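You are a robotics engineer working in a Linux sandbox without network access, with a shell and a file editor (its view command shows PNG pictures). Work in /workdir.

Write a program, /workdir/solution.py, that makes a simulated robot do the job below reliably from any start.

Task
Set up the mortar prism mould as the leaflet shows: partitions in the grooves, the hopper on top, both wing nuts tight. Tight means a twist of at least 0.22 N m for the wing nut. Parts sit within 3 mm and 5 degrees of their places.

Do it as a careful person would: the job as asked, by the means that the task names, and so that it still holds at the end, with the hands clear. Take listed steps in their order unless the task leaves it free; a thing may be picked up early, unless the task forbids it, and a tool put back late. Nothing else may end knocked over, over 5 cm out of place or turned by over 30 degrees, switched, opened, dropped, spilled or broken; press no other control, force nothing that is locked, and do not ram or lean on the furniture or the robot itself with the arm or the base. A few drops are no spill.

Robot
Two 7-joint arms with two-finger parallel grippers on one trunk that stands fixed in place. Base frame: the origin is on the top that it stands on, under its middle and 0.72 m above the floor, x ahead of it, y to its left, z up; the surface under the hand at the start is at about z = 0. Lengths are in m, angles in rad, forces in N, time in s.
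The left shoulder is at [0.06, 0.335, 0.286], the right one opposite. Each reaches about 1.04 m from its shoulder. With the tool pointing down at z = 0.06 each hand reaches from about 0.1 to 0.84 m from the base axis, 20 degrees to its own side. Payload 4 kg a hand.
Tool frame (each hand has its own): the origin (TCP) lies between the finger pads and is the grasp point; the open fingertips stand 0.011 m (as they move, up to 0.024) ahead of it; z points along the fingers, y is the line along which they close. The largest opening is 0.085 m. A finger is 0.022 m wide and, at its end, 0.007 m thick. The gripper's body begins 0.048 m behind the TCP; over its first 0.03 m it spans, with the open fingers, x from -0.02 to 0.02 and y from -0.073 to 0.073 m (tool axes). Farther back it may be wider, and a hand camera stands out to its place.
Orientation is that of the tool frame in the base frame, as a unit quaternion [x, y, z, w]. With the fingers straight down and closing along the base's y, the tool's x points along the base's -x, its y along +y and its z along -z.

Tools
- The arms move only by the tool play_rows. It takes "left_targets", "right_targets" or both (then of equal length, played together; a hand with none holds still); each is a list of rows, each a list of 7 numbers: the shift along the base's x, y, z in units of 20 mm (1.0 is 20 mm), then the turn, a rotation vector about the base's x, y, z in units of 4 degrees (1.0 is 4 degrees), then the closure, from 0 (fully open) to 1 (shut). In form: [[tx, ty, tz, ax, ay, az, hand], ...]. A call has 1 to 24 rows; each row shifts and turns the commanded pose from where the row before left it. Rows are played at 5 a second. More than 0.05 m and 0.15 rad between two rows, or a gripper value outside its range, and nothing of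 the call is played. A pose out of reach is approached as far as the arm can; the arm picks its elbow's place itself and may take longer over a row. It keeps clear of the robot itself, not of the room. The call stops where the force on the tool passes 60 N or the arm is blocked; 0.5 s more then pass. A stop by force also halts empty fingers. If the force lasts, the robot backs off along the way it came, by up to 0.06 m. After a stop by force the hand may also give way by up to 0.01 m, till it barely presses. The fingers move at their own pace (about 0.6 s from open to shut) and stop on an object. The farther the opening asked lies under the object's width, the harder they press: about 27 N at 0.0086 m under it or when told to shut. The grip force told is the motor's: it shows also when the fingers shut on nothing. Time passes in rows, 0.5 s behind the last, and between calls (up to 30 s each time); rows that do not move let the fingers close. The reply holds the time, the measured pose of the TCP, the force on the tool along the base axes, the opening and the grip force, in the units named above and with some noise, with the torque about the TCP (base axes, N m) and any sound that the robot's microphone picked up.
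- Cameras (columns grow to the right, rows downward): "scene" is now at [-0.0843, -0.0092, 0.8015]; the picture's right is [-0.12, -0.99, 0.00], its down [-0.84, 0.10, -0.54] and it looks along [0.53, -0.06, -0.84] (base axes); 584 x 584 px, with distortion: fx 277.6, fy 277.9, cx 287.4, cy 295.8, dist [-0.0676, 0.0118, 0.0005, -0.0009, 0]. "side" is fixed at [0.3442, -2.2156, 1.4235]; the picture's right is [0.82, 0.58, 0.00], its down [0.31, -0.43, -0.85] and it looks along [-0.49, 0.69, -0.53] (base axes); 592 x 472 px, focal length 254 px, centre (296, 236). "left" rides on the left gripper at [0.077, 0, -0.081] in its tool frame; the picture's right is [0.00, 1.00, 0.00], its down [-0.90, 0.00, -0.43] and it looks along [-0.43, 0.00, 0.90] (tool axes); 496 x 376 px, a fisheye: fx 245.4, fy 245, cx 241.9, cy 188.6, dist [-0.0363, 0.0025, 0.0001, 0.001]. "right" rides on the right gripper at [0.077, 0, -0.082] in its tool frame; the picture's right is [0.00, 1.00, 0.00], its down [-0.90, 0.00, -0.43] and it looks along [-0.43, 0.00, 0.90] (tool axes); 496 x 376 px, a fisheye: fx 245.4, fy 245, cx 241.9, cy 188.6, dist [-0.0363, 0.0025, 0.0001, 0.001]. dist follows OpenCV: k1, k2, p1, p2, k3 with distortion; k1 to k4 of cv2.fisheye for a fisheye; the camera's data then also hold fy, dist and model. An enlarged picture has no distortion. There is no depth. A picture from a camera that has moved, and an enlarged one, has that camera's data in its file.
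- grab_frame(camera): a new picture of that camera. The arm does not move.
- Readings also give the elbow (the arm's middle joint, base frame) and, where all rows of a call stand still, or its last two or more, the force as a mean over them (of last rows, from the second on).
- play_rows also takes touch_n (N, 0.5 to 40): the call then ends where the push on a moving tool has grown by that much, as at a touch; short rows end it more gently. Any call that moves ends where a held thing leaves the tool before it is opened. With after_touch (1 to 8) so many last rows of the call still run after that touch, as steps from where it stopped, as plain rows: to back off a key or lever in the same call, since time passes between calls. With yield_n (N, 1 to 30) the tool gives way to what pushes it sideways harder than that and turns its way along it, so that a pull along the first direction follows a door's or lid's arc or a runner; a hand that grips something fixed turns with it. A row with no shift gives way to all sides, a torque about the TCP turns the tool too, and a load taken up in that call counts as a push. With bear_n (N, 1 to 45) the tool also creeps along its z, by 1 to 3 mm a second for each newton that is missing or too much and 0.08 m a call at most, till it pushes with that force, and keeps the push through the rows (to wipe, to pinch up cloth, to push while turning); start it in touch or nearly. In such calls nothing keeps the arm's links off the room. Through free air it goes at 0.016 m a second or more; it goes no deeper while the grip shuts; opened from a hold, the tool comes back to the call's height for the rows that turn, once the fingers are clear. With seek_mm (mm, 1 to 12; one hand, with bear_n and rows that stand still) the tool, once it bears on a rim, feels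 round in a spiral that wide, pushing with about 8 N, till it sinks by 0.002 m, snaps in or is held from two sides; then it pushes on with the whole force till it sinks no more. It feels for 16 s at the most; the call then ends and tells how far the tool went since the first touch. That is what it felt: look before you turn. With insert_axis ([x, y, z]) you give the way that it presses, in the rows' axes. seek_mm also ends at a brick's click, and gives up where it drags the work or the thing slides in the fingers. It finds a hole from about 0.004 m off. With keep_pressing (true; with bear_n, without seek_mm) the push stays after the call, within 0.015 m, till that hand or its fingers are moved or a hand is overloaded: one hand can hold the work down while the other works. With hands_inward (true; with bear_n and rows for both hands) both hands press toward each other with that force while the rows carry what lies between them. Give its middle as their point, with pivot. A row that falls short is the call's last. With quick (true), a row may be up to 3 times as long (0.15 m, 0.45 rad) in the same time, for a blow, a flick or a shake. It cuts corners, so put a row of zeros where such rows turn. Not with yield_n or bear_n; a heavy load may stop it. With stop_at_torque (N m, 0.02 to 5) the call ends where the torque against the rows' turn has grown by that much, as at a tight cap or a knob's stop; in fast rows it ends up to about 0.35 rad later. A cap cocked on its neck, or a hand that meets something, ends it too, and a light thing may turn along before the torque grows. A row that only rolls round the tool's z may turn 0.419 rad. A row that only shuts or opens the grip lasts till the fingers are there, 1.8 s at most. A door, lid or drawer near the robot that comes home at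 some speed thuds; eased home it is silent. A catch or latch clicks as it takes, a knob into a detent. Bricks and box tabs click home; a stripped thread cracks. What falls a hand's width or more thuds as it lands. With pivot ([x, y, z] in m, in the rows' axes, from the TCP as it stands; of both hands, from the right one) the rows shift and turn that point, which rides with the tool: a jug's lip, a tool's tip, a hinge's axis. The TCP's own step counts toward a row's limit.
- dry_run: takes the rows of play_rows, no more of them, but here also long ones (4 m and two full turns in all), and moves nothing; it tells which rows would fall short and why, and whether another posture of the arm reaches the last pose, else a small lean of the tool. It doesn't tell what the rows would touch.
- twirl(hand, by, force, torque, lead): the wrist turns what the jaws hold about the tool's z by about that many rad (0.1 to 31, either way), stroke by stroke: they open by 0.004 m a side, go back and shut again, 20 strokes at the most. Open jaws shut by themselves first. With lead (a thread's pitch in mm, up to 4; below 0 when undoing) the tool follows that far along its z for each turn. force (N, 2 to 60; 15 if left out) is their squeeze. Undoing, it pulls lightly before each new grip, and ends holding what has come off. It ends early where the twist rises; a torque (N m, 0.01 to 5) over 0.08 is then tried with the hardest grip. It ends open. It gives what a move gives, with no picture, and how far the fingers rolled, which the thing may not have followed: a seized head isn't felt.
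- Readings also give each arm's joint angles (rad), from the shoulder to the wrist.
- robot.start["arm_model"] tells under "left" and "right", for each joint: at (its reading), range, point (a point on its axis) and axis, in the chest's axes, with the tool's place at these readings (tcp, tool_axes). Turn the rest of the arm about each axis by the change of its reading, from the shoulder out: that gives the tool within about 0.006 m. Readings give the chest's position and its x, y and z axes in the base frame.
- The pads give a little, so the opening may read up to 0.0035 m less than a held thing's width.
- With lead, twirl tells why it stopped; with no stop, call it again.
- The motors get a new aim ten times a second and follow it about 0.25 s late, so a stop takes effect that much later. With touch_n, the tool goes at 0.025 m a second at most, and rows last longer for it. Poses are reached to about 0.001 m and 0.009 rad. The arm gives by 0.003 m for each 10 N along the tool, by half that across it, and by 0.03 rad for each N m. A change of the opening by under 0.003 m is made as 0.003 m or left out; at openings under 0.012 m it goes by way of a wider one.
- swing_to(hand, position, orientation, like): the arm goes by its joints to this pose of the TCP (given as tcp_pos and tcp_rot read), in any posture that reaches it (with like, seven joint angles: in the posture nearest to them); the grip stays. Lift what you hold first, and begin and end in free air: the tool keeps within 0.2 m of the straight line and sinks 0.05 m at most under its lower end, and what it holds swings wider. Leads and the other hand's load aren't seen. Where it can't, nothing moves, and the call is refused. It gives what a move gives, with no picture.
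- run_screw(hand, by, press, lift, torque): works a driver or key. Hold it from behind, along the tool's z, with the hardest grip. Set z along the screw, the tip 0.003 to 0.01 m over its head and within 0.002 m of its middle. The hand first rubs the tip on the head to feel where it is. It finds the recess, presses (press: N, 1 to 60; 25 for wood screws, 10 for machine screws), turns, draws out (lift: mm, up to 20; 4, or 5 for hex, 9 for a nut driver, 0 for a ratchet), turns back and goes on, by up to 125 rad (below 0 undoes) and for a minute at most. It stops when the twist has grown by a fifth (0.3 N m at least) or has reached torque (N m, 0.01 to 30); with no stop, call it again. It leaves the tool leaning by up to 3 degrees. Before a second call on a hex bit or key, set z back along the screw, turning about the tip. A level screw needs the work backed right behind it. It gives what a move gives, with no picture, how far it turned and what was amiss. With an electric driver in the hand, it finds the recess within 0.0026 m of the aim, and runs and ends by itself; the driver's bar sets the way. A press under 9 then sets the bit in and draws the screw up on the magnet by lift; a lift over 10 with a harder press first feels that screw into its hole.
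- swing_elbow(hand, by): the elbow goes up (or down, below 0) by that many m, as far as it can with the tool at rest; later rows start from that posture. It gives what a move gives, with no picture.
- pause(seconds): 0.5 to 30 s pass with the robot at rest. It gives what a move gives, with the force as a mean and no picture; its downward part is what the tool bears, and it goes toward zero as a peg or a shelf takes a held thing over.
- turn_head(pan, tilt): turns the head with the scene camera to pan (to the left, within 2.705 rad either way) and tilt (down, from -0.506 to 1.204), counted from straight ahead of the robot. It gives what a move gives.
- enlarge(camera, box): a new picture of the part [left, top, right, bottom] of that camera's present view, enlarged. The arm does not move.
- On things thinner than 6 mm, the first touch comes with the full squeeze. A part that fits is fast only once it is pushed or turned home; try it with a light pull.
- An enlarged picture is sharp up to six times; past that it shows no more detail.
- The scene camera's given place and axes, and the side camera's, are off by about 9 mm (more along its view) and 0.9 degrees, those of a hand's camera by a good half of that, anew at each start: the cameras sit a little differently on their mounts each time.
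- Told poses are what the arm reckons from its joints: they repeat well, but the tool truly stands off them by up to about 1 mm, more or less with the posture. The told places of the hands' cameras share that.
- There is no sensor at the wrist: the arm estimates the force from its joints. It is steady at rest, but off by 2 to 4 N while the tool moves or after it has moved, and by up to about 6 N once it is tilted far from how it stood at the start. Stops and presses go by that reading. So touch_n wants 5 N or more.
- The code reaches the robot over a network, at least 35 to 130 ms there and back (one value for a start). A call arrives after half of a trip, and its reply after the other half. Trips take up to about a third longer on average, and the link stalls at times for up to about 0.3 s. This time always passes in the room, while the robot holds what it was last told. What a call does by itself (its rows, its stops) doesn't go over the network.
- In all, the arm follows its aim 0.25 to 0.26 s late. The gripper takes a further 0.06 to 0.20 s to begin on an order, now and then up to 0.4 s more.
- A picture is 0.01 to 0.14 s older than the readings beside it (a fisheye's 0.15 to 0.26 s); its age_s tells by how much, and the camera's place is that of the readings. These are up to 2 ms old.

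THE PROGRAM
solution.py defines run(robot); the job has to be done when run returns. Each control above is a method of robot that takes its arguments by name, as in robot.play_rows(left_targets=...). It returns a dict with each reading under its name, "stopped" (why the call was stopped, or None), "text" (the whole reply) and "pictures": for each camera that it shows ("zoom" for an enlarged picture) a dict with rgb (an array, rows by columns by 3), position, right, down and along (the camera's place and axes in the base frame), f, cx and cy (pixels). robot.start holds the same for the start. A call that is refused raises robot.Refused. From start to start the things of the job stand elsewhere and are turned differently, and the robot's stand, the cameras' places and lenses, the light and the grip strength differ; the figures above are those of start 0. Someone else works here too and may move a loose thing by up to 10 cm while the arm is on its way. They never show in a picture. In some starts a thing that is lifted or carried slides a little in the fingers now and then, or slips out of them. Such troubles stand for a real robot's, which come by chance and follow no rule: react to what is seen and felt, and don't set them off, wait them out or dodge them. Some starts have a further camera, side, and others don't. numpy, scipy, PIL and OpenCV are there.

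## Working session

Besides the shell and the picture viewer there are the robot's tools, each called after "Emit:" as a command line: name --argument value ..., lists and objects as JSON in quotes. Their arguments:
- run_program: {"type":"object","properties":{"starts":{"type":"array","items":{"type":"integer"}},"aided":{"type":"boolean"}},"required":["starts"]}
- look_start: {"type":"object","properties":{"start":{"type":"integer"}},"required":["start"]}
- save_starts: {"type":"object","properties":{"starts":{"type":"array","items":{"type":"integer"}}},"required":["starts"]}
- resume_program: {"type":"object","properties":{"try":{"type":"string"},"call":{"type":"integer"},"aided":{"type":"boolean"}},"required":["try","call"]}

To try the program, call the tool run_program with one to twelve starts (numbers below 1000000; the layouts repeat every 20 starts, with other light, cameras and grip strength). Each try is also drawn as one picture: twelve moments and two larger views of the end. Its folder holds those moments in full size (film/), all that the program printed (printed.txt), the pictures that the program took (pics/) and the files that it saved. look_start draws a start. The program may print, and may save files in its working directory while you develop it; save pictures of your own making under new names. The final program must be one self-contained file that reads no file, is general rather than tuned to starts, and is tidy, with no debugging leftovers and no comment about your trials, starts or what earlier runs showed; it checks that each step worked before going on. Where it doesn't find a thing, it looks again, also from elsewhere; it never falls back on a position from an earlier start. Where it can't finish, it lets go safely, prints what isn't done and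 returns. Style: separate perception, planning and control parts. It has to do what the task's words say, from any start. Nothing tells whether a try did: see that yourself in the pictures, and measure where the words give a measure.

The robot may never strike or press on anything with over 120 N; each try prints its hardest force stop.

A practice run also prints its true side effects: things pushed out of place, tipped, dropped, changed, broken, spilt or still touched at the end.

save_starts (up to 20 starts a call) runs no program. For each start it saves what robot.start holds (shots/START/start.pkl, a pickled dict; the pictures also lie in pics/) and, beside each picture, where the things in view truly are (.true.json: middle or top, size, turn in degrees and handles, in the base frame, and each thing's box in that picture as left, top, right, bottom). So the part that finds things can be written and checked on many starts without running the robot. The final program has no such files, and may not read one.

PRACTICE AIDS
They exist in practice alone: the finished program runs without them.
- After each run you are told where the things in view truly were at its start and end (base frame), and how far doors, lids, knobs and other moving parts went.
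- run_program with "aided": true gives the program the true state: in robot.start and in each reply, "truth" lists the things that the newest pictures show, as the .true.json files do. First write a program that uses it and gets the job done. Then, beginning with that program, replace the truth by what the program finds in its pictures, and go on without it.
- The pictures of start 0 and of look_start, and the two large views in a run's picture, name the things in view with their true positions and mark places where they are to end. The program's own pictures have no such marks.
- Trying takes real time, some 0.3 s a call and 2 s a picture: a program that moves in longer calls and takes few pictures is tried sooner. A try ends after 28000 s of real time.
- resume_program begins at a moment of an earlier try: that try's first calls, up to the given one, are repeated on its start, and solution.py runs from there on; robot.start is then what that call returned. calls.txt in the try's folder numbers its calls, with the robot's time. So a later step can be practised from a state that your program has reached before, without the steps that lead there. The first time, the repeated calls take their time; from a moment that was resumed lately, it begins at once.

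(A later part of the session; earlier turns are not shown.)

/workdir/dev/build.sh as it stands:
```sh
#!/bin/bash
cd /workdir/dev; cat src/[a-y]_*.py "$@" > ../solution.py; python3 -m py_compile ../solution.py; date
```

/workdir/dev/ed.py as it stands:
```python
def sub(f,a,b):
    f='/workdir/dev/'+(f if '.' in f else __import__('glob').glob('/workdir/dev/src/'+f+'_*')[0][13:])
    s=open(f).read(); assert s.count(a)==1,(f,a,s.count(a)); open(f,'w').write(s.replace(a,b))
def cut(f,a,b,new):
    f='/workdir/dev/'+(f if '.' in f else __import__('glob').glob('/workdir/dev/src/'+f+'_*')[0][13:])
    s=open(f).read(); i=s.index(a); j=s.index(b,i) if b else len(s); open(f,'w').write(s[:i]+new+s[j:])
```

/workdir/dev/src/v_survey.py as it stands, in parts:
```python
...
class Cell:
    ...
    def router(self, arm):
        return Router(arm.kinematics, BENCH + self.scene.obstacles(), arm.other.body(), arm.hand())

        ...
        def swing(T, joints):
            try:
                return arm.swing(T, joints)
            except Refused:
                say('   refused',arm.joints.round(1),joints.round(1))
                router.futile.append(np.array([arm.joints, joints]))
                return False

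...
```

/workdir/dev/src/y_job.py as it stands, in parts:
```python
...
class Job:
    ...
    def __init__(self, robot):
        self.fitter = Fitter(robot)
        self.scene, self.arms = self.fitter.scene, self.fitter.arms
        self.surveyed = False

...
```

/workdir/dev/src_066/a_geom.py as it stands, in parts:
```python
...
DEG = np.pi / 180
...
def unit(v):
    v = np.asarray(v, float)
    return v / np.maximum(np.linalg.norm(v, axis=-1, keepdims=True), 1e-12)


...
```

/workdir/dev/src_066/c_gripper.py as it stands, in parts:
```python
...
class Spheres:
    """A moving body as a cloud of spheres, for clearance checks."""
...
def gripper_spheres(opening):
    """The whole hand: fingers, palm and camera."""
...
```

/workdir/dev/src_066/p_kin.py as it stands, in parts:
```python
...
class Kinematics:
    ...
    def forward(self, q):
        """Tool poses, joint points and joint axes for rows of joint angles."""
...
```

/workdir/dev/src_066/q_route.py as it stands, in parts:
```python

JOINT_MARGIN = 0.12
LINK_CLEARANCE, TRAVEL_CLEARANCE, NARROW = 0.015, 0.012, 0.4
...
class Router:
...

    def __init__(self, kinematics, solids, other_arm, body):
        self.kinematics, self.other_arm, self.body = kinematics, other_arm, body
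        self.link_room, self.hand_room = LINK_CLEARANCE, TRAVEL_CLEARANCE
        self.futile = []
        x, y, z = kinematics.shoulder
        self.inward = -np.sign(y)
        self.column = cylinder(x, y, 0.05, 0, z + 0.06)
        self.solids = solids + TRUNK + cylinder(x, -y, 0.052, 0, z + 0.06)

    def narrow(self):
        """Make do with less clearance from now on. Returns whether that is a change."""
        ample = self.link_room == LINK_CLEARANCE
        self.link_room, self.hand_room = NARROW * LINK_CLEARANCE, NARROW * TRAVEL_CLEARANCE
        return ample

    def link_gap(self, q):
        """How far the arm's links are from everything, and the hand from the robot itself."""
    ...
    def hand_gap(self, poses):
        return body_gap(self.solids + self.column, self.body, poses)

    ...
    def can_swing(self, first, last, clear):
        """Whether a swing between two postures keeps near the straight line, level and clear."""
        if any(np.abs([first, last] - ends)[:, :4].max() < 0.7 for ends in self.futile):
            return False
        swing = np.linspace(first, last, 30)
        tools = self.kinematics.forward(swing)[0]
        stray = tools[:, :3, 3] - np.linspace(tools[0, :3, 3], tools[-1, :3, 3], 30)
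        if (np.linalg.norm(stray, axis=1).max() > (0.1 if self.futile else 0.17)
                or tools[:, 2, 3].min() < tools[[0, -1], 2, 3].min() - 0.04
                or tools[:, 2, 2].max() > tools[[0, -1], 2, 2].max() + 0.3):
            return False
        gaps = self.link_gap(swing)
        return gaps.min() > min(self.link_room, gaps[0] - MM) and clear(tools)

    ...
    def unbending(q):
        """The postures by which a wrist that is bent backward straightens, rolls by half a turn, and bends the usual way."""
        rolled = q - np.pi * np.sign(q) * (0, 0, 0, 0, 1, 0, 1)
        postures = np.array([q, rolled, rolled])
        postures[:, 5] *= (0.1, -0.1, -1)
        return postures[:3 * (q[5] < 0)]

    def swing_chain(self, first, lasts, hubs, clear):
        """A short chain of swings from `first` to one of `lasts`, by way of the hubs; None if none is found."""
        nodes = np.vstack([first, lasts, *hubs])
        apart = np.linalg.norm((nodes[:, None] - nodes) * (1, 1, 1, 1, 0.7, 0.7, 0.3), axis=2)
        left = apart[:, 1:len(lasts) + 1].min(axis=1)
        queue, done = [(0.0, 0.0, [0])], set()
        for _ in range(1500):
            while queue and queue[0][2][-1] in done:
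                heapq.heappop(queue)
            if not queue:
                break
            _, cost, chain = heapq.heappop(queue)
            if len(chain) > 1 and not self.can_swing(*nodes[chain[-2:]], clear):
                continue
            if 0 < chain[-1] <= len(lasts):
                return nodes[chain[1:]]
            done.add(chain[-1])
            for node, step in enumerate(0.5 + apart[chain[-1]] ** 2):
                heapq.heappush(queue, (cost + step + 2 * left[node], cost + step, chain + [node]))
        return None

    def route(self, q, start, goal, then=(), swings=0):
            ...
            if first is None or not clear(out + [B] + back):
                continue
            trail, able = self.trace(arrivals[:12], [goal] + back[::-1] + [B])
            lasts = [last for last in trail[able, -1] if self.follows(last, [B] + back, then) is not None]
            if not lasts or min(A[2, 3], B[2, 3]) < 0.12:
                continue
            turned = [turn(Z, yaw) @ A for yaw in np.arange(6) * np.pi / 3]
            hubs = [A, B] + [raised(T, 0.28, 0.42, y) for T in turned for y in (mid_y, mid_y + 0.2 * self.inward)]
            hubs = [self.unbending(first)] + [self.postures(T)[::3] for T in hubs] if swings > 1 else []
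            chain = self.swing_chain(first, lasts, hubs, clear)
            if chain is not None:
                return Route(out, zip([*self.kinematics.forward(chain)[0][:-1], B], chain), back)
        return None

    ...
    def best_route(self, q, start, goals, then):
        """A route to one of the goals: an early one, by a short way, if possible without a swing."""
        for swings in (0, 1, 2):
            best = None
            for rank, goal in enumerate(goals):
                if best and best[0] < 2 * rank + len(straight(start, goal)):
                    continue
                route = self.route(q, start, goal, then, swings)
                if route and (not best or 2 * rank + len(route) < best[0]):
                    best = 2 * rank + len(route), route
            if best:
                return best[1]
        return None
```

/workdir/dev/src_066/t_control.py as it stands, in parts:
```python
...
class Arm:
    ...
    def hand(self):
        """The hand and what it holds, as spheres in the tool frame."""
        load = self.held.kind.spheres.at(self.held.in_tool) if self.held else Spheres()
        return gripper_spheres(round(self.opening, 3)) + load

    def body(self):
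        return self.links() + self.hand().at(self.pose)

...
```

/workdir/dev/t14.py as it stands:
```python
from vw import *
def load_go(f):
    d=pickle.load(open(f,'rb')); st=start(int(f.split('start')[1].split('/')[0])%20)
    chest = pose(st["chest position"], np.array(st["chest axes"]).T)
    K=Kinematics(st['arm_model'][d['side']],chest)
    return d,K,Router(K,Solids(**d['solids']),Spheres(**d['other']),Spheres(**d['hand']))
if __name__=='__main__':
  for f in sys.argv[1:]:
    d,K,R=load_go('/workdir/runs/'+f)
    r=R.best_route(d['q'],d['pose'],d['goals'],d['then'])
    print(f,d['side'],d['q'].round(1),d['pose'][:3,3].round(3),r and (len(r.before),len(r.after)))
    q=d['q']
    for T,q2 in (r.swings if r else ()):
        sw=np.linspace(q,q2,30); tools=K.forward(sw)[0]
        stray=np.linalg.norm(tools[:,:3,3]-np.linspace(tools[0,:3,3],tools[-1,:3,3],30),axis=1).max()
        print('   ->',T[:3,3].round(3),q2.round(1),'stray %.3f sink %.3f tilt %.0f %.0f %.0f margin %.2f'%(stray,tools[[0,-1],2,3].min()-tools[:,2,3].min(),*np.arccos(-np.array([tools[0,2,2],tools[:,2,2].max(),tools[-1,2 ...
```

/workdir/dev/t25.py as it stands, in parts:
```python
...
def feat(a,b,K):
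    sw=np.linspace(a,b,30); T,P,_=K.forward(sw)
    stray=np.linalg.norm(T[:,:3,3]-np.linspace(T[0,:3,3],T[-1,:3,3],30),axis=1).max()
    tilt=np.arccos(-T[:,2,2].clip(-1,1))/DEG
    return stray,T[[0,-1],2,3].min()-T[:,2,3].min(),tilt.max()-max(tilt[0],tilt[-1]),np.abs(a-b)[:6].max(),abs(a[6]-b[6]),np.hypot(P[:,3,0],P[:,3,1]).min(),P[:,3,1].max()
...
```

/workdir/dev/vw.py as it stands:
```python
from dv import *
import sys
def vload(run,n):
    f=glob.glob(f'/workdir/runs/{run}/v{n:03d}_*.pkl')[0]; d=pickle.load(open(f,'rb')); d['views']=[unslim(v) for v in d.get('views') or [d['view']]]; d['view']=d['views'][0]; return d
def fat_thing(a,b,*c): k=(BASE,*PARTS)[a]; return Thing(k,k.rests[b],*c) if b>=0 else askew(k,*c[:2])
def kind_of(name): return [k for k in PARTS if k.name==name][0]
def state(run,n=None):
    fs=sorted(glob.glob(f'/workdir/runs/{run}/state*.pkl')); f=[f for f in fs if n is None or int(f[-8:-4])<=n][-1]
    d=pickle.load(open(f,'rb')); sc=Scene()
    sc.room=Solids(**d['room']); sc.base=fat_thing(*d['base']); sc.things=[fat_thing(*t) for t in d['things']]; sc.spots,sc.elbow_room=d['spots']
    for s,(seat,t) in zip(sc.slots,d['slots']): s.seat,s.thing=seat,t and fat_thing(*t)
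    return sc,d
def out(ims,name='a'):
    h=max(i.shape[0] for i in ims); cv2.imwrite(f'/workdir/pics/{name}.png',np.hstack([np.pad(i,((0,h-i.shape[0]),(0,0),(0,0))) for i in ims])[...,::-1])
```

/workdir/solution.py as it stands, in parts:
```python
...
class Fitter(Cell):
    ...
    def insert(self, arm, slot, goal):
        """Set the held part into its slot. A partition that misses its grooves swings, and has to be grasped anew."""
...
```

```bash
cd /workdir/dev; export OMP_NUM_THREADS=1; python3 - <<'E'
from t25 import *
def f3(a,b,K):
    sw=np.linspace(a,b,30); T,P,_=K.forward(sw); up=T[:,2,:3]
    ang=lambda u,v: np.arccos(np.clip((u*v).sum(-1),-1,1))/DEG
    lerp=unit(np.linspace(up[0],up[-1],30))
    return ang(up,up[0]).max()-ang(up[0],up[-1]), (ang(up,up[0])+ang(up,up[-1])).max()-ang(up[0],up[-1]), ang(up,lerp).max(), ang(up,up[0]).max(),ang(up[0],up[-1])
A=[(r,f3(*r[5:])) for r in rows if r[3] and r[4]]; R=[(r,f3(*r[5:])) for r in rows if not r[4]]
for i in range(3):
    print('ok ',np.sort([x[1][i] for x in A]).round(0)[-16:]); print('ref',np.sort([x[1][i] for x in R]).round(0)[:60])
for r,f in A:
    if f[0]>5 or f[2]>8: print('OK',r[:4],r[5],r[6],np.round(f))
for r,f in R:
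    if f[0]<4: print('REF',r[:4],r[5],r[6],np.round(f),np.round(feat(*r[5:])[:2],2))
E
```

```text
ok  [ 2.  2.  2.  2.  3.  3.  3.  3.  3.  3.  4.  5.  6. 11. 17. 20.]
ref [0. 0. 0. 0. 0. 0. 0. 0. 0. 0. 0. 0. 0. 0. 0. 0. 0. 0. 0. 0. 0. 0. 1. 1. 1. 2. 2. 2. 3. 3. 3. 3. 3. 4. 4. 5. 5. 5. 5. 5. 5. 5. 5. 5. 6. 6. 6. 7. 7. 7. 7. 7. 7. 7. 7. 7.
 7. 7. 7. 7.]
ok  [ 8.  8.  9.  9. 10. 10. 11. 11. 13. 18. 18. 23. 32. 35. 35. 39.]
ref [ 0.  3.  5.  7.  8.  9. 10. 10. 11. 11. 11. 11. 12. 12. 12. 13. 13. 13. 13. 13. 13. 14. 14. 15. 15. 15. 16. 16. 16. 16. 17. 17. 17. 18. 18. 18. 18. 18. 18. 18. 19. 19.
 19. 19. 19. 20. 20. 20. 21. 21. 21. 21. 21. 21. 21. 21. 22. 22. 22. 22.]
ok  [ 6.  6.  7.  7.  7.  7.  9. 12. 18. 18. 21. 21. 22. 30. 37. 40.]
ref [ 1.  4.  4.  4.  6.  6.  6.  6.  6.  7.  8.  8.  8.  9.  9.  9.  9.  9.  9.  9.  9.  9. 10. 10. 10. 10. 10. 10. 10. 11. 11. 11. 11. 11. 11. 11. 11. 11. 12. 12. 12. 12.
 12. 12. 12. 12. 12. 12. 12. 12. 12. 13. 13. 13. 13. 13. 13. 13. 13. 13.]
OK ('061_start121', 313, 'right', True) [ 0.6  0.2 -0.   1.7  0.1  1.1 -0.9] [-0.4  0.5  0.3  2.2 -0.7  1.2  1.3] [ 0. 18. 22. 42. 42.]
OK ('061_start121', 406, 'left', True) [-0.8 -0.2 -1.2  2.2 -0.4  0.4  2.7] [ 0.6  0.3 -0.5  1.9  0.8  1.2  0.3] [20. 39. 21. 23.  3.]
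OK ('061_start121', 636, 'left', True) [ 1.3  0.6  1.6  1.8 -0.9  1.5  1.9] [ 1.3  0.9  0.7  1.8  0.4  1.1 -0.6] [ 0. 32. 37. 61. 61.]
OK ('061_start121', 786, 'left', True) [ 1.1  0.7  1.3  1.4 -0.6  1.8  0.4] [1.3 0.9 0.7 1.8 0.4 1.1 2.5] [ 0. 18. 30. 57. 57.]
OK ('061_start123', 583, 'right', True) [ 2.  -0.7  1.4  1.7  0.7  1.6 -0.7] [ 1.5  0.3  0.8  2.1 -0.3  0.8  1.1] [ 6. 11.  7.  8.  2.]
OK ('061_start136', 124, 'left', True) [-0.5 -0.  -1.2  1.9  0.2  0.9  0.9] [ 0.7  0.3 -0.   1.6  0.3  1.3 -0.2] [ 5. 13.  9. 11.  6.]
OK ('061_start136', 520, 'left', True) [ 1.   0.4  0.8  1.6 -0.3  1.3  2.6] [ 0.9  1.  -0.9  1.7  0.6  1.8  1.2] [ 2.  6. 18. 54. 52.]
OK ('062_start140', 640, 'left', True) [ 1.2  0.6  0.9  1.4 -0.1  1.5  1.1] [1.3 1.1 0.6 1.1 0.3 1.6 2.6] [ 0.  8. 18. 63. 63.]
OK ('062_start143', 491, 'right', True) [-0.8  0.2 -1.6  1.7  0.1  1.4  2.2] [-1.1  1.  -0.9  2.2 -0.4  0.5  0.6] [ 0. 35. 40. 60. 60.]
OK ('066_start321', 124, 'right', True) [ 0.3  0.6 -1.   1.6  0.9  1.7  0.6] [ 0.2  0.9 -0.9  1.5  0.2  1.4 -1.1] [11. 23. 12. 12.  1.]
OK ('066_start333', 697, 'right', True) [ 0.6  0.2  0.   1.7  0.2  1.1 -1.3] [ 0.5  0.5 -1.   2.1  0.5  1.   2.9] [17. 35. 21. 23.  6.]
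REF ('061_start121', 634, 'left', True) [ 1.1  0.3  1.   2.1 -0.7  0.9  1.7] [ 1.3  0.8  0.3  1.6  0.5  1.5 -0.9] [ 0. 36. 40. 59. 59.] [0.07 0.03]
REF ('061_start121', 663, 'left', True) [ 1.2  0.3  1.3  2.2 -0.6  0.7 -2.4] [1.3 0.8 0.8 1.7 0.4 1.2 2.6] [ 0. 45. 55. 57. 57.] [0.04 0.01]
REF ('061_start121', 664, 'left', True) [ 1.2  0.3  1.3  2.2 -0.6  0.7 -2.4] [ 0.8  0.7 -0.   1.7  0.8  1.5  2.2] [ 0. 45. 55. 61. 61.] [0.09 0.03]
REF ('061_start121', 666, 'left', True) [ 2.   0.5  1.9  1.9 -0.6  1.2 -2.8] [ 0.9  0.6 -0.3  1.5  0.7  1.9  2.1] [ 0. 63. 62. 59. 59.] [0.1  0.06]
REF ('061_start121', 783, 'left', True) [ 1.4  0.5  1.7  2.2 -0.8  0.9 -2.1] [1.2 0.8 0.6 1.7 0.5 1.3 2.4] [ 0. 55. 58. 57. 57.] [0.07 0.03]
REF ('061_start123', 324, 'left', True) [-1.7 -0.4 -1.5  1.6 -0.4  1.5  2.5] [-0.1  0.3 -0.8  1.4  0.2  1.5  1.5] [ 3. 12.  8.  8.  4.] [0.07 0.  ]
REF ('061_start123', 325, 'left', True) [-1.7 -0.4 -1.5  1.6 -0.4  1.5  2.5] [ 0.4  0.1  0.   1.7 -0.   1.4  1.9] [ 1. 15. 11.  8.  7.] [0.07 0.  ]
REF ('061_start123', 577, 'right', True) [ 2.2 -0.4  2.1  1.9  0.4  1.  -0.3] [ 1.6  0.2  0.9  2.1 -0.2  1.   1. ] [ 0. 12.  9.  6.  6.] [0.08 0.  ]
REF ('061_start123', 579, 'right', True) [ 2.1 -0.3  2.   1.7  0.3  1.3 -0.2] [ 0.8  0.1  0.   1.8 -0.   1.3  0.8] [ 3. 15. 10.  8.  5.] [0.07 0.  ]
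REF ('061_start136', 517, 'left', True) [ 1.2  0.7  1.2  1.7 -0.6  1.2 -1.3] [ 0.9  0.9 -0.1  1.4  0.7  1.7  2.2] [ 0. 67. 59. 57. 57.] [0.08 0.03]
REF ('062_start143', 476, 'right', True) [-2.2 -0.6 -2.6  1.2 -0.3  1.5  2.5] [-1.4  0.7 -1.4  2.  -0.3  0.9  0.1] [ 0. 46. 47. 50. 50.] [0.15 0.  ]
REF ('062_start143', 478, 'right', True) [-2.  -0.4 -2.6  1.4 -0.3  1.4  2.4] [-1.2  0.3 -0.7  2.2 -0.8  1.3  0.7] [ 0. 25. 39. 64. 64.] [0.07 0.  ]
REF ('062_start143', 479, 'right', True) [-2.  -0.4 -2.6  1.4 -0.3  1.4  2.4] [-0.6  0.2  0.1  2.2 -0.9  1.4  0.9] [ 0. 26. 37. 60. 60.] [0.08 0.  ]
REF ('062_start143', 481, 'right', True) [-2.2 -0.3 -2.5  1.6 -0.2  1.4  2.7] [ 0.1  0.2  0.4  2.3 -1.2  1.2  0.8] [ 0. 39. 43. 55. 55.] [0.08 0.  ]
REF ('062_start143', 483, 'right', True) [-2.1 -0.2 -2.5  1.7 -0.2  1.3  2.6] [ 0.4  0.4  1.3  2.2 -1.   1.8  1.2] [ 2. 33. 38. 63. 61.] [0.08 0.  ]
REF ('062_start143', 484, 'right', True) [-2.1 -0.2 -2.5  1.7 -0.2  1.3  2.6] [-0.4  0.6 -1.5  1.7  0.5  1.5  1.8] [ 0. 14. 10.  7.  7.] [0.1 0. ]
REF ('064_start281', 429, 'right', True) [-2.  -0.3 -2.3  1.7 -0.3  1.2  0.4] [-0.6  1.1 -1.   1.4  0.3  1.9 -2.3] [ 0. 40. 49. 58. 58.] [0.18 0.  ]
REF ('064_start281', 431, 'right', True) [-2.  -0.3 -2.3  1.7 -0.3  1.2  0.4] [-0.8  0.7 -0.2  1.7 -0.8  1.4 -2.3] [ 1. 70. 65. 63. 62.] [0.16 0.  ]
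REF ('064_start281', 433, 'right', True) [-1.8 -0.2 -2.2  1.8 -0.2  1.1  0.3] [-1.5  0.8 -1.   2.  -0.3  1.1 -2.6] [ 0. 59. 57. 57. 57.] [0.09 0.  ]
REF ('064_start281', 438, 'right', True) [-1.9 -0.2 -2.2  1.7 -0.2  1.2  0.3] [-0.5  0.6 -1.6  1.7  0.6  1.4 -0.6] [0. 8. 6. 5. 5.] [0.08 0.  ]
REF ('064_start281', 440, 'right', True) [-1.6 -0.4 -1.6  1.7 -0.5  1.3  0.6] [ 0.5  0.2  0.   1.7 -0.   1.2  0.1] [ 2. 18. 12.  9.  7.] [0.09 0.  ]
REF ('064_start281', 522, 'right', True) [-2.2 -0.2 -2.3  2.3 -1.1  0.8  2. ] [-0.4  0.8 -0.2  1.6 -0.3  1.7  1.1] [ 0. 18. 33. 67. 67.] [0.17 0.  ]
REF ('064_start281', 524, 'right', True) [-2.  -0.4 -1.7  2.  -1.   1.2  1.9] [-0.9  0.3 -1.2  2.  -0.3  0.7  1.1] [0. 3. 4. 6. 6.] [0.05 0.  ]
REF ('064_start284', 493, 'left', True) [ 1.4  0.4  1.2  2.  -0.5  1.   0.7] [1.  0.9 0.1 1.4 0.5 1.8 2.1] [ 0. 22. 30. 62. 62.] [0.05 0.02]
REF ('065_start314', 680, 'left', True) [-2.3 -0.4 -2.   2.  -0.7  0.8  0.9] [ 0.2  0.7 -0.6  2.   1.3  1.5 -1.1] [ 0. 12. 26. 59. 59.] [0.16 0.  ]
REF ('065_start314', 707, 'left', True) [-2.1 -0.1 -1.9  1.9 -0.1  1.3  0.4] [ 1.   0.3  0.5  2.  -0.2  1.  -1.2] [ 0. 16. 12.  8.  8.] [0.04 0.  ]
REF ('065_start314', 709, 'left', True) [-2.1 -0.1 -1.9  1.9 -0.1  1.3  0.4] [ 1.8  0.2  1.3  1.8 -0.2  1.3 -1.2] [ 1. 10.  8.  6.  5.] [0.03 0.  ]
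REF ('065_start314', 711, 'left', True) [-1.8 -0.3 -2.1  1.7 -0.3  1.3 -0. ] [-0.2  0.5 -1.1  1.9  0.5  1.1 -1.9] [ 3. 13.  9.  7.  4.] [0.09 0.  ]
REF ('065_start314', 746, 'left', True) [-2.4 -0.9 -1.4  1.5 -0.9  1.8 -2.1] [-0.5  0.5 -1.6  1.8  0.5  1.4 -2. ] [0. 5. 4. 3. 2.] [0.12 0.  ]
REF ('065_start314', 751, 'left', True) [-2.2 -0.3 -2.5  1.6 -0.2  1.3 -1.1] [-0.5  0.4 -1.5  1.8  0.4  1.4 -1.9] [ 3. 13.  9.  7.  5.] [0.08 0.  ]
REF ('065_start314', 759, 'left', True) [-1.6 -0.4 -1.5  1.7 -0.4  1.5 -0.8] [-0.4  0.7 -1.6  2.   0.8  1.3 -2.3] [2. 9. 6. 7. 5.] [0.08 0.  ]
REF ('066_start323', 230, 'left', True) [-1.5 -0.4 -1.3  1.5 -0.6  1.7 -2. ] [ 0.8  0.6 -1.2  1.4  0.5  1.7 -0.4] [3. 7. 4. 5. 1.] [0.07 0.  ]
REF ('066_start337', 331, 'right', False) [ 1.1  0.6  0.5  1.2 -0.3  1.4 -0.6] [ 1.3  0.9  0.4  0.9 -0.3  1.3 -1. ] [0. 0. 1. 5. 5.] [0.01 0.  ]
```

```bash
cd /workdir/dev; export OMP_NUM_THREADS=1; python3 - <<'E'
from ed import *
sub('q','''    def __init__(self, kinematics, solids, other_arm, body):
        self.kinematics, self.other_arm, self.body = kinematics, other_arm, body
        self.link_room, self.hand_room = LINK_CLEARANCE, TRAVEL_CLEARANCE
''','''    def __init__(self, kinematics, solids, other_arm, body, laden=False):
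        self.kinematics, self.other_arm, self.body, self.laden = kinematics, other_arm, body, laden
        self.link_room, self.hand_room, self.sway = LINK_CLEARANCE, TRAVEL_CLEARANCE, np.inf
''')
sub('q','''        stray = tools[:, :3, 3] - np.linspace(tools[0, :3, 3], tools[-1, :3, 3], 30)
        if (np.linalg.norm(stray, axis=1).max() > (0.1 if self.futile else 0.17)
''','''        stray = tools - np.linspace(tools[0], tools[-1], 30)
        if (np.linalg.norm(stray[:, :3, 3], axis=1).max() > (0.1 if self.futile else 0.17)
                or np.linalg.norm(stray[:, 2, :3], axis=1).max() > self.sway
''')
sub('q','''    def swing_chain(self''','''    def upright(self, q):
        """Postures with the upper arm upright, among which the shoulder turns from one side to the other while the tool rests."""
        postures = np.array([(a, 0, 0.45 * self.inward - a, 1.8, 0, np.pi - 1.8, 0) for a in np.linspace(-2, 2, 7)])
        return postures * self.kinematics.signs + q * (0, 0, 0, 0, 0, 0, 1)

    def swing_chain(self''')
sub('q','''            hubs = [self.unbending(first)] + [self.postures(T)[::3] for T in hubs] if swings > 1 else []
''','''            hubs = [self.postures(T)[::3] for T in hubs] if swings > 1 else []
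            hubs += [self.unbending(first), self.upright(first), self.upright(lasts[0])] * (swings > 1)
''')
sub('q','''        """A route to one of the goals: an early one, by a short way, if possible without a swing."""
        for swings in (0, 1, 2):
''','''        """A route to one of the goals: an early one, by a short way; with no swing or, under a load, with those that sway least."""
        for swings, self.sway in [(0, 0)] + [(1, GENTLE_SWAY), (2, GENTLE_SWAY)] * self.laden + [(1, np.inf), (2, np.inf)]:
''')
sub('q','JOINT_MARGIN = 0.12','JOINT_MARGIN, GENTLE_SWAY = 0.12, 5 * DEG')
sub('v','arm.other.body(), arm.hand())','arm.other.body(), arm.hand(), bool(arm.held))')
sub('t14.py',"Spheres(**d['hand']))","Spheres(**d['hand']),len(d['hand']['radii'])>len(gripper_spheres(.01).radii))")
sub('t14.py',"    r=R.best_route","    import time; t0=time.time(); r=R.best_route")
sub('t14.py',"r and (len(r.before),len(r.after)))","r and (len(r.before),len(r.after)),R.laden,R.sway,'%.0fs'%(time.time()-t0))")
E
./build.sh; python3 t14.py $(cd ../runs; ls 06[456]*/go*.pkl) 2>&1 | cut -c1-150
```

```text
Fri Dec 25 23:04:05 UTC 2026
064_start280/go0376.pkl left [ 0.6  0.3 -0.3  1.8  0.1  1.  -0.2] [0.347 0.057 0.2  ] (7, 0) False 0 0s
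064_start280/go0716.pkl left [ 1.   0.6  0.9  2.  -0.6  0.8  0.9] [0.416 0.189 0.121] (8, 0) False 0 0s
064_start281/go0428.pkl right [-2.  -0.3 -2.3  1.7 -0.3  1.2  0.4] [ 0.42 -0.13  0.28] None True inf 0s
064_start281/go0430.pkl right [-2.  -0.3 -2.3  1.7 -0.3  1.2  0.4] [ 0.42 -0.13  0.28] (0, 5) True inf 6s
   -> [ 0.347 -0.315  0.2  ] [-0.6  1.1 -1.   1.4  0.3  1.9 -2.3] stray 0.169 sink 0.000 tilt 5 57 57 margin 0.14 gap 0.050
064_start281/go0444.pkl right [-2.1 -0.3 -2.4  1.6 -0.2  1.2  0.4] [ 0.42 -0.13  0.3 ] None True inf 0s
064_start281/go0537.pkl right [-0.7  1.4 -0.9  1.1  0.2  1.7  0.7] [ 0.466 -0.333  0.064] (9, 0) False 0 0s
064_start282/go0433.pkl right [ 0.3  0.8 -0.2  1.5 -0.1  1.   1.5] [ 0.474 -0.038  0.1  ] None True inf 0s
064_start284/go0211.pkl left [ 0.2  0.4  0.2  1.8 -0.1  1.  -0.2] [0.475 0.312 0.195] None True inf 1s
064_start291/go0206.pkl left [-0.1  0.7 -0.6  1.8  0.1  1.4 -0.5] [0.297 0.222 0.15 ] (4, 0) False 0 0s
064_start292/go0400.pkl left [ 1.2  0.8 -0.2  1.5  1.3  1.1 -0.6] [ 0.428 -0.184  0.199] (4, 0) False 0 0s
064_start298/go0757.pkl left [ 0.6  0.6  0.5  1.9  0.1  0.6 -0.5] [0.481 0.321 0.091] (23, 0) False 0 0s
065_start301/go0098.pkl right [ 1.   0.7  0.9  1.8 -0.5  1.6  0.1] [ 0.291 -0.139  0.202] (3, 0) False 0 0s
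065_start301/go0175.pkl right [ 1.   0.8  0.9  1.8 -0.7  1.5  0.2] [ 0.291 -0.121  0.119] (2, 0) False 0 0s
065_start301/go0283.pkl left [ 0.9  0.6 -0.5  1.8 -2.5 -0.8  1.5] [ 0.266 -0.092  0.122] (0, 0) False inf 35s
   -> [ 0.213 -0.302  0.203] [ 0.9  0.6 -0.5  1.8 -2.5 -0.1  1.5] stray 0.022 sink 0.000 tilt 11 44 44 margin 0.54 gap 0.050
   -> [0.42 0.13 0.28] [ 1.4  0.3  1.3  1.8 -0.5  1.2  1.2] stray 0.169 sink 0.000 tilt 44 55 11 margin 0.72 gap 0.050
   -> [0.282 0.307 0.28 ] [ 1.9  0.4  2.3  2.1 -0.3  1.3  0.6] stray 0.028 sink 0.007 tilt 11 11 0 margin 0.41 gap 0.029
065_start301/go0284.pkl left [ 0.9  0.6 -0.5  1.8 -2.5 -0.8  1.5] [ 0.266 -0.092  0.122] (1, 2) False inf 1s
   -> [ 0.219 -0.316  0.245] [ 0.9  0.6 -0.5  1.8 -2.6 -0.1  1.5] stray 0.026 sink 0.000 tilt 11 47 47 margin 0.50 gap 0.050
   -> [ 0.218 -0.316  0.244] [ 0.9  0.6 -0.5  1.8  0.6  0.1 -1.6] stray 0.029 sink 0.000 tilt 47 53 47 margin 0.78 gap 0.041
   -> [ 0.42 -0.07  0.28] [ 0.6  0.5 -0.3  1.4  0.1  1.1  0.2] stray 0.063 sink 0.005 tilt 47 47 11 margin 0.92 gap 0.050
   -> [0.333 0.141 0.15 ] [ 0.2  0.7 -0.2  1.7 -0.1  1.4  2.7] stray 0.033 sink 0.000 tilt 11 35 35 margin 0.33 gap 0.050
065_start301/go0285.pkl left [ 0.9  0.6 -0.5  1.8 -2.5 -0.8  1.5] [ 0.266 -0.092  0.122] (0, 0) False inf 32s
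   -> [ 0.214 -0.302  0.201] [ 0.9  0.6 -0.5  1.8 -2.5 -0.1  1.5] stray 0.022 sink 0.000 tilt 11 44 44 margin 0.54 gap 0.050
   -> [0.42 0.13 0.28] [ 1.4  0.3  1.3  1.8 -0.5  1.2  1.2] stray 0.169 sink 0.000 tilt 44 55 11 margin 0.72 gap 0.050
   -> [0.282 0.307 0.28 ] [ 1.9  0.4  2.3  2.1 -0.3  1.3  0.6] stray 0.028 sink 0.007 tilt 11 11 0 margin 0.41 gap 0.029
065_start301/go0286.pkl left [ 0.9  0.6 -0.5  1.8 -2.5 -0.8  1.5] [ 0.266 -0.092  0.122] (1, 2) False inf 1s
   -> [ 0.219 -0.316  0.245] [ 0.9  0.6 -0.5  1.8 -2.6 -0.1  1.5] stray 0.026 sink 0.000 tilt 11 47 47 margin 0.50 gap 0.050
   -> [ 0.218 -0.316  0.244] [ 0.9  0.6 -0.5  1.8  0.6  0.1 -1.6] stray 0.029 sink 0.000 tilt 47 53 47 margin 0.78 gap 0.041
   -> [0.333 0.141 0.15 ] [ 0.2  0.7 -0.2  1.7 -0.1  1.4 -0.4] stray 0.145 sink 0.036 tilt 47 47 35 margin 0.67 gap 0.050
065_start301/go0287.pkl left [ 0.9  0.6 -0.5  1.8 -2.5 -0.8  1.5] [ 0.266 -0.092  0.122] (0, 0) False inf 32s
   -> [ 0.214 -0.302  0.201] [ 0.9  0.6 -0.5  1.8 -2.5 -0.1  1.5] stray 0.022 sink 0.000 tilt 11 44 44 margin 0.54 gap 0.050
   -> [0.42 0.13 0.28] [ 1.4  0.3  1.3  1.8 -0.5  1.2  1.2] stray 0.169 sink 0.000 tilt 44 55 11 margin 0.72 gap 0.050
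   -> [0.282 0.307 0.28 ] [ 1.9  0.4  2.3  2.1 -0.3  1.3  0.6] stray 0.028 sink 0.007 tilt 11 11 0 margin 0.41 gap 0.029
065_start303/go0121.pkl right [ 0.4  0.9 -0.7  1.3  0.   1.5 -1. ] [0.297 0.059 0.2  ] (7, 0) False 0 0s
065_start306/go0131.pkl left [ 0.8  0.8  0.6  1.6 -0.5  1.6 -0. ] [0.338 0.116 0.154] (3, 0) False 0 0s
065_start306/go0398.pkl right [-0.8  0.7 -1.2  2.3  0.7  1.  -0.9] [ 0.29  -0.325  0.108] (13, 0) False 0 0s
065_start307/go0099.pkl right [ 0.6  0.8  0.1  1.4 -0.4  1.5 -0.4] [ 0.344 -0.021  0.151] (5, 0) False 0 0s
065_start307/go0393.pkl right [ 0.7  0.2  0.3  2.2 -0.1  0.8  0.7] [ 0.347 -0.206  0.163] (5, 0) False 0 0s
065_start309/go0120.pkl left [ 1.4  0.3  1.   2.1 -0.3  1.  -0.2] [0.335 0.146 0.199] (3, 0) False 0 0s
065_start309/go0522.pkl left [ 1.6 -0.3  1.5  2.1  0.4  1.1 -0.3] [0.339 0.385 0.227] (36, 0) False 0 0s
065_start309/go0798.pkl left [ 1.   0.5 -0.1  1.8  0.1  0.9  1.4] [ 0.284 -0.039  0.158] (7, 0) False 0 0s
065_start310/go0089.pkl right [ 0.6  0.9 -0.2  1.2 -0.3  1.6 -0.7] [0.345 0.059 0.15 ] (7, 0) False 0 0s
065_start310/go0311.pkl left [ 1.1  0.1  0.8  2.1 -0.1  0.9 -0.1] [0.335 0.205 0.2  ] (12, 0) False 0 0s
065_start313/go0311.pkl right [ 0.2  0.3 -0.2  2.1  0.1  0.8  0.4] [ 0.376 -0.215  0.161] (6, 0) False 0 0s
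065_start314/go0088.pkl left [ 0.9  0.9  1.1  1.7 -0.6  1.7  0.4] [0.346 0.199 0.142] (7, 0) False 0 0s
065_start314/go0315.pkl left [-0.1  0.5 -0.7  1.9  0.5  1.  -0.2] [0.402 0.23  0.15 ] (8, 0) False 0 0s
065_start314/go0721.pkl left [-1.9 -0.6 -1.4  1.6 -0.6  1.6  0.6] [0.405 0.224 0.34 ] (0, 0) True 0.08726646259971647 3s
   -> [0.319 0.188 0.326] [-1.3  0.  -1.8  1.8  0.   1.3 -1.2] stray 0.013 sink 0.000 tilt 0 2 0 margin 0.70 gap 0.013
   -> [0.333 0.137 0.167] [-0.3  0.7 -1.4  2.   0.8  1.1 -2.2] stray 0.048 sink 0.000 tilt 0 2 0 margin 0.48 gap 0.027
065_start314/go0760.pkl left [-1.6 -0.4 -1.5  1.7 -0.4  1.5 -0.8] [0.36  0.201 0.341] (0, 2) True 0.08726646259971647 1s
   -> [0.333 0.137 0.2  ] [-0.2  0.4 -1.1  2.   0.4  1.  -1.9] stray 0.059 sink 0.000 tilt 0 3 0 margin 0.54 gap 0.050
065_start316/go0119.pkl left [ 0.1  0.3  0.   2.3  0.4  0.7 -0.9] [0.299 0.39  0.109] None False inf 0s
065_start316/go0200.pkl right [-1.3  1.1 -0.8  1.9 -0.3  0.7  0.5] [ 0.487 -0.382  0.081] None False inf 0s
065_start316/go0447.pkl right [-0.8  0.5 -1.3  2.2  0.5  1.  -0.6] [ 0.286 -0.303  0.153] (11, 0) False 0 0s
065_start317/go0195.pkl left [ 0.9  0.3  0.1  1.9 -0.   1.1  0.1] [0.305 0.097 0.2  ] (6, 0) False 0 0s
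065_start317/go0592.pkl left [ 0.9  0.3  0.2  2.  -0.1  0.9  0.4] [0.333 0.087 0.174] (1, 0) False 0 0s
065_start318/go0088.pkl left [ 0.8  0.8  0.9  1.7 -0.5  1.6  0.3] [0.345 0.22  0.15 ] (6, 0) False 0 0s
065_start318/go0342.pkl left [ 0.4  0.4  0.9  2.1 -0.7  1.   0.9] [0.4   0.342 0.149] (12, 0) False 0 0s
065_start319/go0089.pkl left [ 0.8  0.8  1.1  1.7 -0.5  1.7  0.5] [0.344 0.259 0.201] (7, 0) False 0 0s
065_start319/go0175.pkl right [ 1.6  0.7  0.9  1.5 -0.5  1.2 -0.6] [0.313 0.109 0.202] (12, 0) False 0 0s
065_start319/go0615.pkl left [ 0.9  0.2  0.7  2.2 -0.2  0.8 -0.9] [0.334 0.237 0.168] (1, 0) False 0 0s
066_start322/go0154.pkl left [ 0.7  0.2 -0.2  2.   0.1  0.9 -0.1] [0.3   0.081 0.2  ] (7, 0) False 0 0s
066_start323/go0158.pkl left [-2.1 -0.4 -2.2  1.6 -0.3  1.3 -2.2] [0.42 0.13 0.28] (0, 0) True 0.08726646259971647 3s
   -> [0.319 0.188 0.326] [-1.3  0.  -1.8  1.8  0.   1.3 -2.2] stray 0.022 sink 0.000 tilt 1 2 0 margin 0.70 gap 0.043
   -> [0.323 0.194 0.326] [-0.7  0.  -1.1  1.8  0.   1.3 -2.2] stray 0.001 sink 0.000 tilt 0 0 0 margin 0.70 gap 0.037
   -> [0.33  0.197 0.326] [-0.   0.  -0.4  1.8  0.   1.3 -2.2] stray 0.001 sink 0.000 tilt 0 0 0 margin 0.70 gap 0.034
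   -> [ 0.207 -0.092  0.141] [ 0.7  0.6 -0.8  1.7  0.5  1.  -0.1] stray 0.061 sink 0.000 tilt 0 4 0 margin 0.79 gap 0.034
066_start323/go0210.pkl left [-1.2  0.  -1.9  1.5  0.1  1.5  2.5] [0.349 0.13  0.419] (0, 0) True 0.08726646259971647 2s
   -> [0.323 0.194 0.326] [-0.7  0.  -1.1  1.8  0.   1.3  2.5] stray 0.005 sink 0.000 tilt 12 12 0 margin 0.60 gap 0.036
   -> [0.42  0.13  0.419] [ 0.1  0.3 -0.8  1.2  0.4  1.7  1.3] stray 0.014 sink 0.000 tilt 0 12 12 margin 0.30 gap 0.016
   -> [ 0.207 -0.095  0.141] [ 0.8  0.8 -0.8  1.5  0.6  1.3 -0.2] stray 0.054 sink 0.000 tilt 12 12 12 margin 0.72 gap 0.050
066_start323/go0230.pkl left [-1.5 -0.4 -1.3  1.5 -0.6  1.7 -2. ] [0.37  0.13  0.419] (0, 8) True 0.08726646259971647 1s
   -> [ 0.118 -0.063  0.3  ] [ 0.8  0.6 -1.2  1.4  0.5  1.7 -0.4] stray 0.085 sink 0.000 tilt 11 12 12 margin 0.36 gap 0.016
066_start323/go0264.pkl left [-1.9 -0.3 -2.2  1.7 -0.2  1.3  1.1] [0.38 0.13 0.3 ] (0, 0) True 0.08726646259971647 3s
   -> [0.318 0.188 0.326] [-1.3  0.  -1.8  1.8  0.   1.3  1.1] stray 0.013 sink 0.000 tilt 1 2 0 margin 0.70 gap 0.043
   -> [0.323 0.194 0.326] [-0.7  0.  -1.1  1.8  0.   1.3  1.1] stray 0.001 sink 0.000 tilt 0 0 0 margin 0.70 gap 0.037
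   -> [0.33  0.197 0.326] [ 0.   0.  -0.4  1.8  0.   1.3  0.2] stray 0.001 sink 0.000 tilt 0 0 0 margin 0.70 gap 0.034
   -> [ 0.207 -0.092  0.141] [ 0.9  0.6 -0.5  1.7  0.4  0.9  0. ] stray 0.058 sink 0.000 tilt 0 2 0 margin 0.79 gap 0.034
066_start323/go0267.pkl left [-1.9 -0.3 -2.2  1.7 -0.2  1.3  1.1] [0.38 0.13 0.3 ] (0, 3) True 0.08726646259971647 3s
   -> [0.318 0.188 0.326] [-1.3  0.  -1.8  1.8  0.   1.3  1.1] stray 0.013 sink 0.000 tilt 1 2 0 margin 0.70 gap 0.043
   -> [0.323 0.194 0.326] [-0.7  0.  -1.1  1.8  0.   1.3 -0.4] stray 0.001 sink 0.000 tilt 0 0 0 margin 0.70 gap 0.037
   -> [ 0.118 -0.102  0.15 ] [ 0.9  0.6 -0.8  1.8  0.5  1.  -0.5] stray 0.079 sink 0.000 tilt 0 2 0 margin 0.77 gap 0.016
066_start323/go0269.pkl left [-1.9 -0.3 -2.2  1.7 -0.2  1.3  1.1] [0.38 0.13 0.3 ] None True inf 0s
066_start323/go0275.pkl left [-2.1 -0.2 -2.4  1.7 -0.2  1.3  1.1] [0.38 0.13 0.3 ] (0, 3) True 0.08726646259971647 2s
   -> [0.318 0.188 0.326] [-1.3  0.  -1.8  1.8  0.   1.3  1.1] stray 0.013 sink 0.000 tilt 1 2 0 margin 0.70 gap 0.043
   -> [0.323 0.194 0.326] [-0.7  0.  -1.1  1.8  0.   1.3  1.1] stray 0.001 sink 0.000 tilt 0 0 0 margin 0.70 gap 0.037
   -> [0.33  0.197 0.326] [-0.   0.  -0.4  1.8  0.   1.3  1.1] stray 0.001 sink 0.000 tilt 0 0 0 margin 0.70 gap 0.034
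   -> [ 0.42 -0.07  0.3 ] [ 0.7  0.6 -0.2  1.1  0.1  1.5  0.5] stray 0.037 sink 0.000 tilt 0 2 1 margin 0.56 gap 0.034
   -> [ 0.244 -0.354  0.15 ] [ 1.3  1.2 -0.2  0.3  0.1  1.7  0.1] stray 0.044 sink 0.000 tilt 1 1 0 margin 0.22 gap 0.022
066_start323/go0281.pkl left [-2.1 -0.2 -2.4  1.7 -0.2  1.3  1.1] [0.381 0.13  0.3  ] (0, 3) True 0.08726646259971647 2s
   -> [0.318 0.188 0.326] [-1.3  0.  -1.8  1.8  0.   1.3  1.1] stray 0.013 sink 0.000 tilt 1 2 0 margin 0.70 gap 0.043
   -> [0.323 0.194 0.326] [-0.7  0.  -1.1  1.8  0.   1.3  1.1] stray 0.001 sink 0.000 tilt 0 0 0 margin 0.70 gap 0.037
   -> [0.33  0.197 0.326] [-0.   0.  -0.4  1.8  0.   1.3  1.1] stray 0.001 sink 0.000 tilt 0 0 0 margin 0.70 gap 0.034
   -> [ 0.42 -0.07  0.3 ] [ 0.7  0.6 -0.2  1.1  0.1  1.5  0.5] stray 0.037 sink 0.000 tilt 0 2 1 margin 0.55 gap 0.034
   -> [ 0.202 -0.354  0.15 ] [ 1.3  1.2 -0.2  0.4  0.1  1.6 -0. ] stray 0.043 sink 0.000 tilt 1 1 0 margin 0.37 gap 0.031
066_start325/go0164.pkl left [-1.6 -0.3 -1.7  1.8 -0.5  1.2 -2.1] [0.379 0.13  0.3  ] (0, 0) True 0.08726646259971647 4s
   -> [0.323 0.194 0.326] [-0.7  0.  -1.1  1.8  0.   1.3 -2.1] stray 0.020 sink 0.000 tilt 12 12 0 margin 0.70 gap 0.042
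   -> [0.33  0.197 0.326] [-0.   0.  -0.4  1.8  0.   1.3 -2.1] stray 0.001 sink 0.000 tilt 0 0 0 margin 0.70 gap 0.039
   -> [ 0.259 -0.094  0.141] [ 1.   0.7 -0.2  1.5  0.2  1.2  0.2] stray 0.054 sink 0.000 tilt 0 12 12 margin 0.83 gap 0.039
066_start326/go0184.pkl left [-1.3 -0.  -2.   1.8  0.1  1.2  2.5] [0.35  0.13  0.339] None True inf 1s
066_start326/go0235.pkl left [-1.8 -0.4 -1.7  1.6 -0.5  1.4 -2.1] [0.421 0.13  0.338] (0, 0) True 0.08726646259971647 4s
   -> [0.322 0.194 0.326] [-0.7  0.  -1.1  1.8  0.   1.3 -2.1] stray 0.031 sink 0.000 tilt 12 12 0 margin 0.70 gap 0.050
   -> [ 0.208 -0.044  0.141] [ 0.7  0.8 -0.9  1.7  0.6  1.3 -0.2] stray 0.057 sink 0.000 tilt 0 12 12 margin 0.79 gap 0.050
066_start326/go0473.pkl left [ 1.1  0.4  1.   1.9 -0.4  1.   0.4] [0.412 0.181 0.191] (9, 0) False 0 0s
066_start327/go0267.pkl left [ 0.6  0.1 -0.   2.1 -0.   0.9 -0.6] [0.292 0.148 0.199] (12, 0) False 0 0s
066_start333/go0577.pkl left [ 0.4  0.5 -0.1  1.9  0.1  0.8  0.2] [0.415 0.151 0.124] (7, 0) False 0 0s
066_start333/go0718.pkl right [ 0.4  0.5 -1.1  2.1  0.5  1.1  2.8] [ 0.165 -0.098  0.149] (48, 0) False 0 0s
066_start336/go0122.pkl left [ 0.6  0.4 -0.3  1.8  0.1  1.1 -1.3] [0.334 0.062 0.2  ] (5, 0) False 0 0s
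```

```bash
cd /workdir/dev; export OMP_NUM_THREADS=1; python3 - <<'E'
from t14 import *
d,K,R=load_go('/workdir/runs/066_start326/go0184.pkl')
g=d['goals'][0]; print(g[:3,3],R.hand_gap([d['pose'],g]),R.link_gap(d['q'][None]),len(R.postures(g)),len(R.postures(g,d['then'])))
R.narrow(); print(len(R.postures(g,d['then']))); r=R.best_route(d['q'],d['pose'],d['goals'],d['then']); print(r and [q.round(1) for T,q in r.swings])
E
awk '$1+0>=166 && $1+0<=184' ../runs/066_start326/log.txt | cut -c1-130
```

```text
[ 0.118  -0.021   0.0889] [0.05   0.0037] [0.05] 20 19
20
None
 166 p32 272s   swing left [0.4207 0.1294 0.2802] [-1.8 -0.4 -1.8  1.8 -0.6  1.2 -1.9]
 167 p32 272s    refused [-1.8 -0.4 -1.8  1.8 -0.6  1.2 -1.9] [-0.4  0.3 -1.   1.8  0.2  1.  -2.7]
 167 p32 272s    replan [-1.836 -0.412 -1.817  1.758 -0.621  1.241 -1.918]
 169 p32 275s    refused [-1.6 -0.3 -1.7  1.9 -0.5  1.2 -2. ] [ 0.3  0.4 -0.5  1.8  0.4  1.2  0.6]
 169 p32 275s    replan [-1.62  -0.319 -1.705  1.862 -0.543  1.171 -2.005]
 171 p32 276s    refused [-1.6 -0.3 -1.7  1.8 -0.5  1.2 -2. ] [ 0.6  0.7 -1.2  1.4  0.6  1.7 -0.2]
 171 p32 276s    replan [-1.58  -0.304 -1.667  1.815 -0.515  1.223 -2.042]
 172 p32 276s    refused [-1.6 -0.3 -1.7  1.8 -0.5  1.2 -2. ] [ 1.1  0.5 -0.3  1.6  0.2  1.3  0.2]
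 172 p32 276s    replan [-1.58  -0.304 -1.667  1.815 -0.515  1.223 -2.042]
 173 p32 284s   swing left [0.4202 0.1298 0.299 ] [-2.2 -0.4 -2.1  1.5 -0.5  1.5 -1. ]
 174 p32 286s   swing left [0.4206 0.1299 0.2999] [-2.4 -0.3 -2.6  1.5 -0.4  1.4 -1.1]
 175 p32 286s    refused [-2.4 -0.3 -2.6  1.5 -0.4  1.4 -1.1] [-0.4  0.3 -1.   1.7  0.2  1.1 -2.7]
 175 p32 286s    replan [-2.423 -0.339 -2.555  1.541 -0.375  1.426 -1.126]
 177 p32 288s    refused [-2.3 -0.2 -2.5  1.7 -0.3  1.4 -1.2] [ 0.6  0.3 -0.1  1.6  0.2  1.4  0.8]
 177 p32 288s    replan [-2.325 -0.25  -2.522  1.66  -0.342  1.375 -1.175]
 178 p32 298s   swing left [0.4201 0.1294 0.2989] [-2.  -0.5 -2.2  1.4 -0.2  1.6  0.8]
 179 p32 304s   swing left [0.4206 0.1298 0.2988] [-1.7 -0.3 -2.   1.7 -0.2  1.1  2.9]
 180 p32 304s    refused [-1.7 -0.3 -2.   1.7 -0.2  1.1  2.9] [ 1.2  0.1  0.7  1.8 -0.   1.1  2.7]
 180 p32 304s    replan [-1.733 -0.271 -2.021  1.737 -0.218  1.087  2.89 ]
 181 p32 304s    refused [-1.7 -0.3 -2.   1.7 -0.2  1.1  2.9] [ 1.2  0.6  1.5  1.6 -0.8  1.7 -0.7]
 181 p32 304s    replan [-1.733 -0.271 -2.021  1.737 -0.218  1.087  2.89 ]
 181 p32 304s    narrow or way out True
 183 p32 314s    refused [-1.3 -0.  -2.   1.8  0.1  1.2  2.5] [ 0.9  0.6 -0.2  0.9  0.3  1.7  1.1]
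 183 p32 314s    replan [-1.323 -0.007 -1.967  1.777  0.112  1.189  2.459]
 184 p32 314s    refused [-1.3 -0.  -2.   1.8  0.1  1.2  2.5] [ 1.3  0.7  0.8  0.9 -0.3  1.7  1.5]
 184 p32 314s    replan [-1.323 -0.007 -1.967  1.777  0.112  1.189  2.459]
 184 p32 314s RESULT A out the left arm finds no clear way
 184 p32 314s SETBACK Blocked('the left arm finds no clear way')
 184 p32 314s    narrow or way out False
 184 p32 314s    narrow or way out False
```

```bash
cd /workdir/dev; cat lim.py; cat inject.py | cut -c1-220; cat layouts.py | cut -c1-200; cat final.sh; ./build.sh hooks.py layouts.py inject.py lim.py; python3 -c "import sys; sys.path.insert(0,'..'); import os; os.chdir('/tmp'); import importlib.util as u; s=u.spec_from_file_location('s','/workdir/solution.py'); m=u.module_from_spec(s); s.loader.exec_module(m); print('ok')"; python3 -m pyflakes ../solution.py 2>&1 | head
```

```text
LIMIT=2600
INJECT={}; RNG=[np.random.default_rng(0)]
_travel=Arm.travel
def travel(self,poses,still_clear):
    k=self.held and self.held.kind.name
    if k and INJECT.get(k) and len(poses)>2:
        INJECT[k]-=1; n=RNG[0].integers(0,len(poses)+1)
        if n: _travel(self,poses[:n],still_clear)
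        say('INJECT',k,n,len(poses),six(self.part)); held,self.held=self.held,None
        self.set_opening(self.opening+.008); self.rest(2); self.held=held; self.set_opening(0)
    return _travel(self,poses,still_clear)
Arm.travel=travel
_survey=Cell.survey
def survey(self):
    _survey(self)
    if 'truth' in self.link.robot.start and self.scene.mishaps:
        seen={}
        for k,x in sorted(NOW['truth'].items()):
            if k[0]>NOW['p']-14 and 'roller' not in x['name'] and 'leaflet' not in x['name']: seen[(x['name'],tuple(np.round(x['centre'],2)))]=x
        for x in seen.values():
            t=min([t for t in self.scene.things+self.scene.assembled()[1:] if t.kind.name in x['name']],key=lambda t:np.linalg.norm(t.place-x['centre']),default=None)
            e=t and (t.place-x['centre']+(0,0,.014*(t.kind is HOPPER)))*1e3
            if t is None or np.abs(e[:2]).max()>5 or abs(e[2])>5+8*(t.kind is NUT) or x.get('tilt') and 'plate' in x['name']: say('  TRUE',x['name'],x['centre'],x['yaw'],x.get('tilt'),t and (t.rest.name,e.round()))
Cell.survey=survey
HOPPERS= {0: [0.473, -0.386], 1: [0.356, -0.428], 2: [0.352, -0.32], 3: [0.427, -0.37], 4: [0.319, -0.387], 5: [0.398, -0.375], 6: [0.264, -0.324], 7: [0.372, -0.408], 8: [0.38, -0.373], 9: [0.249, -0
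def layout(robot):
    c=[x['centre'][:2] for x in robot.start['truth'] if 'hopper' in x['name']][0]
    return min(HOPPERS,key=lambda s:np.hypot(*np.subtract(HOPPERS[s],c)))
#!/bin/bash
cd /workdir/dev; cat src/[a-y]_*.py | grep -vE '^\s*(say|truth|predicted)\(' > ../solution.py; python3 -m py_compile ../solution.py; grep -nE 'say\(|truth|predicted|six\(' ../solution.py; wc -l ../solution.py; date
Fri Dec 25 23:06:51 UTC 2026
ok
python3.13: No module named pyflakes
```

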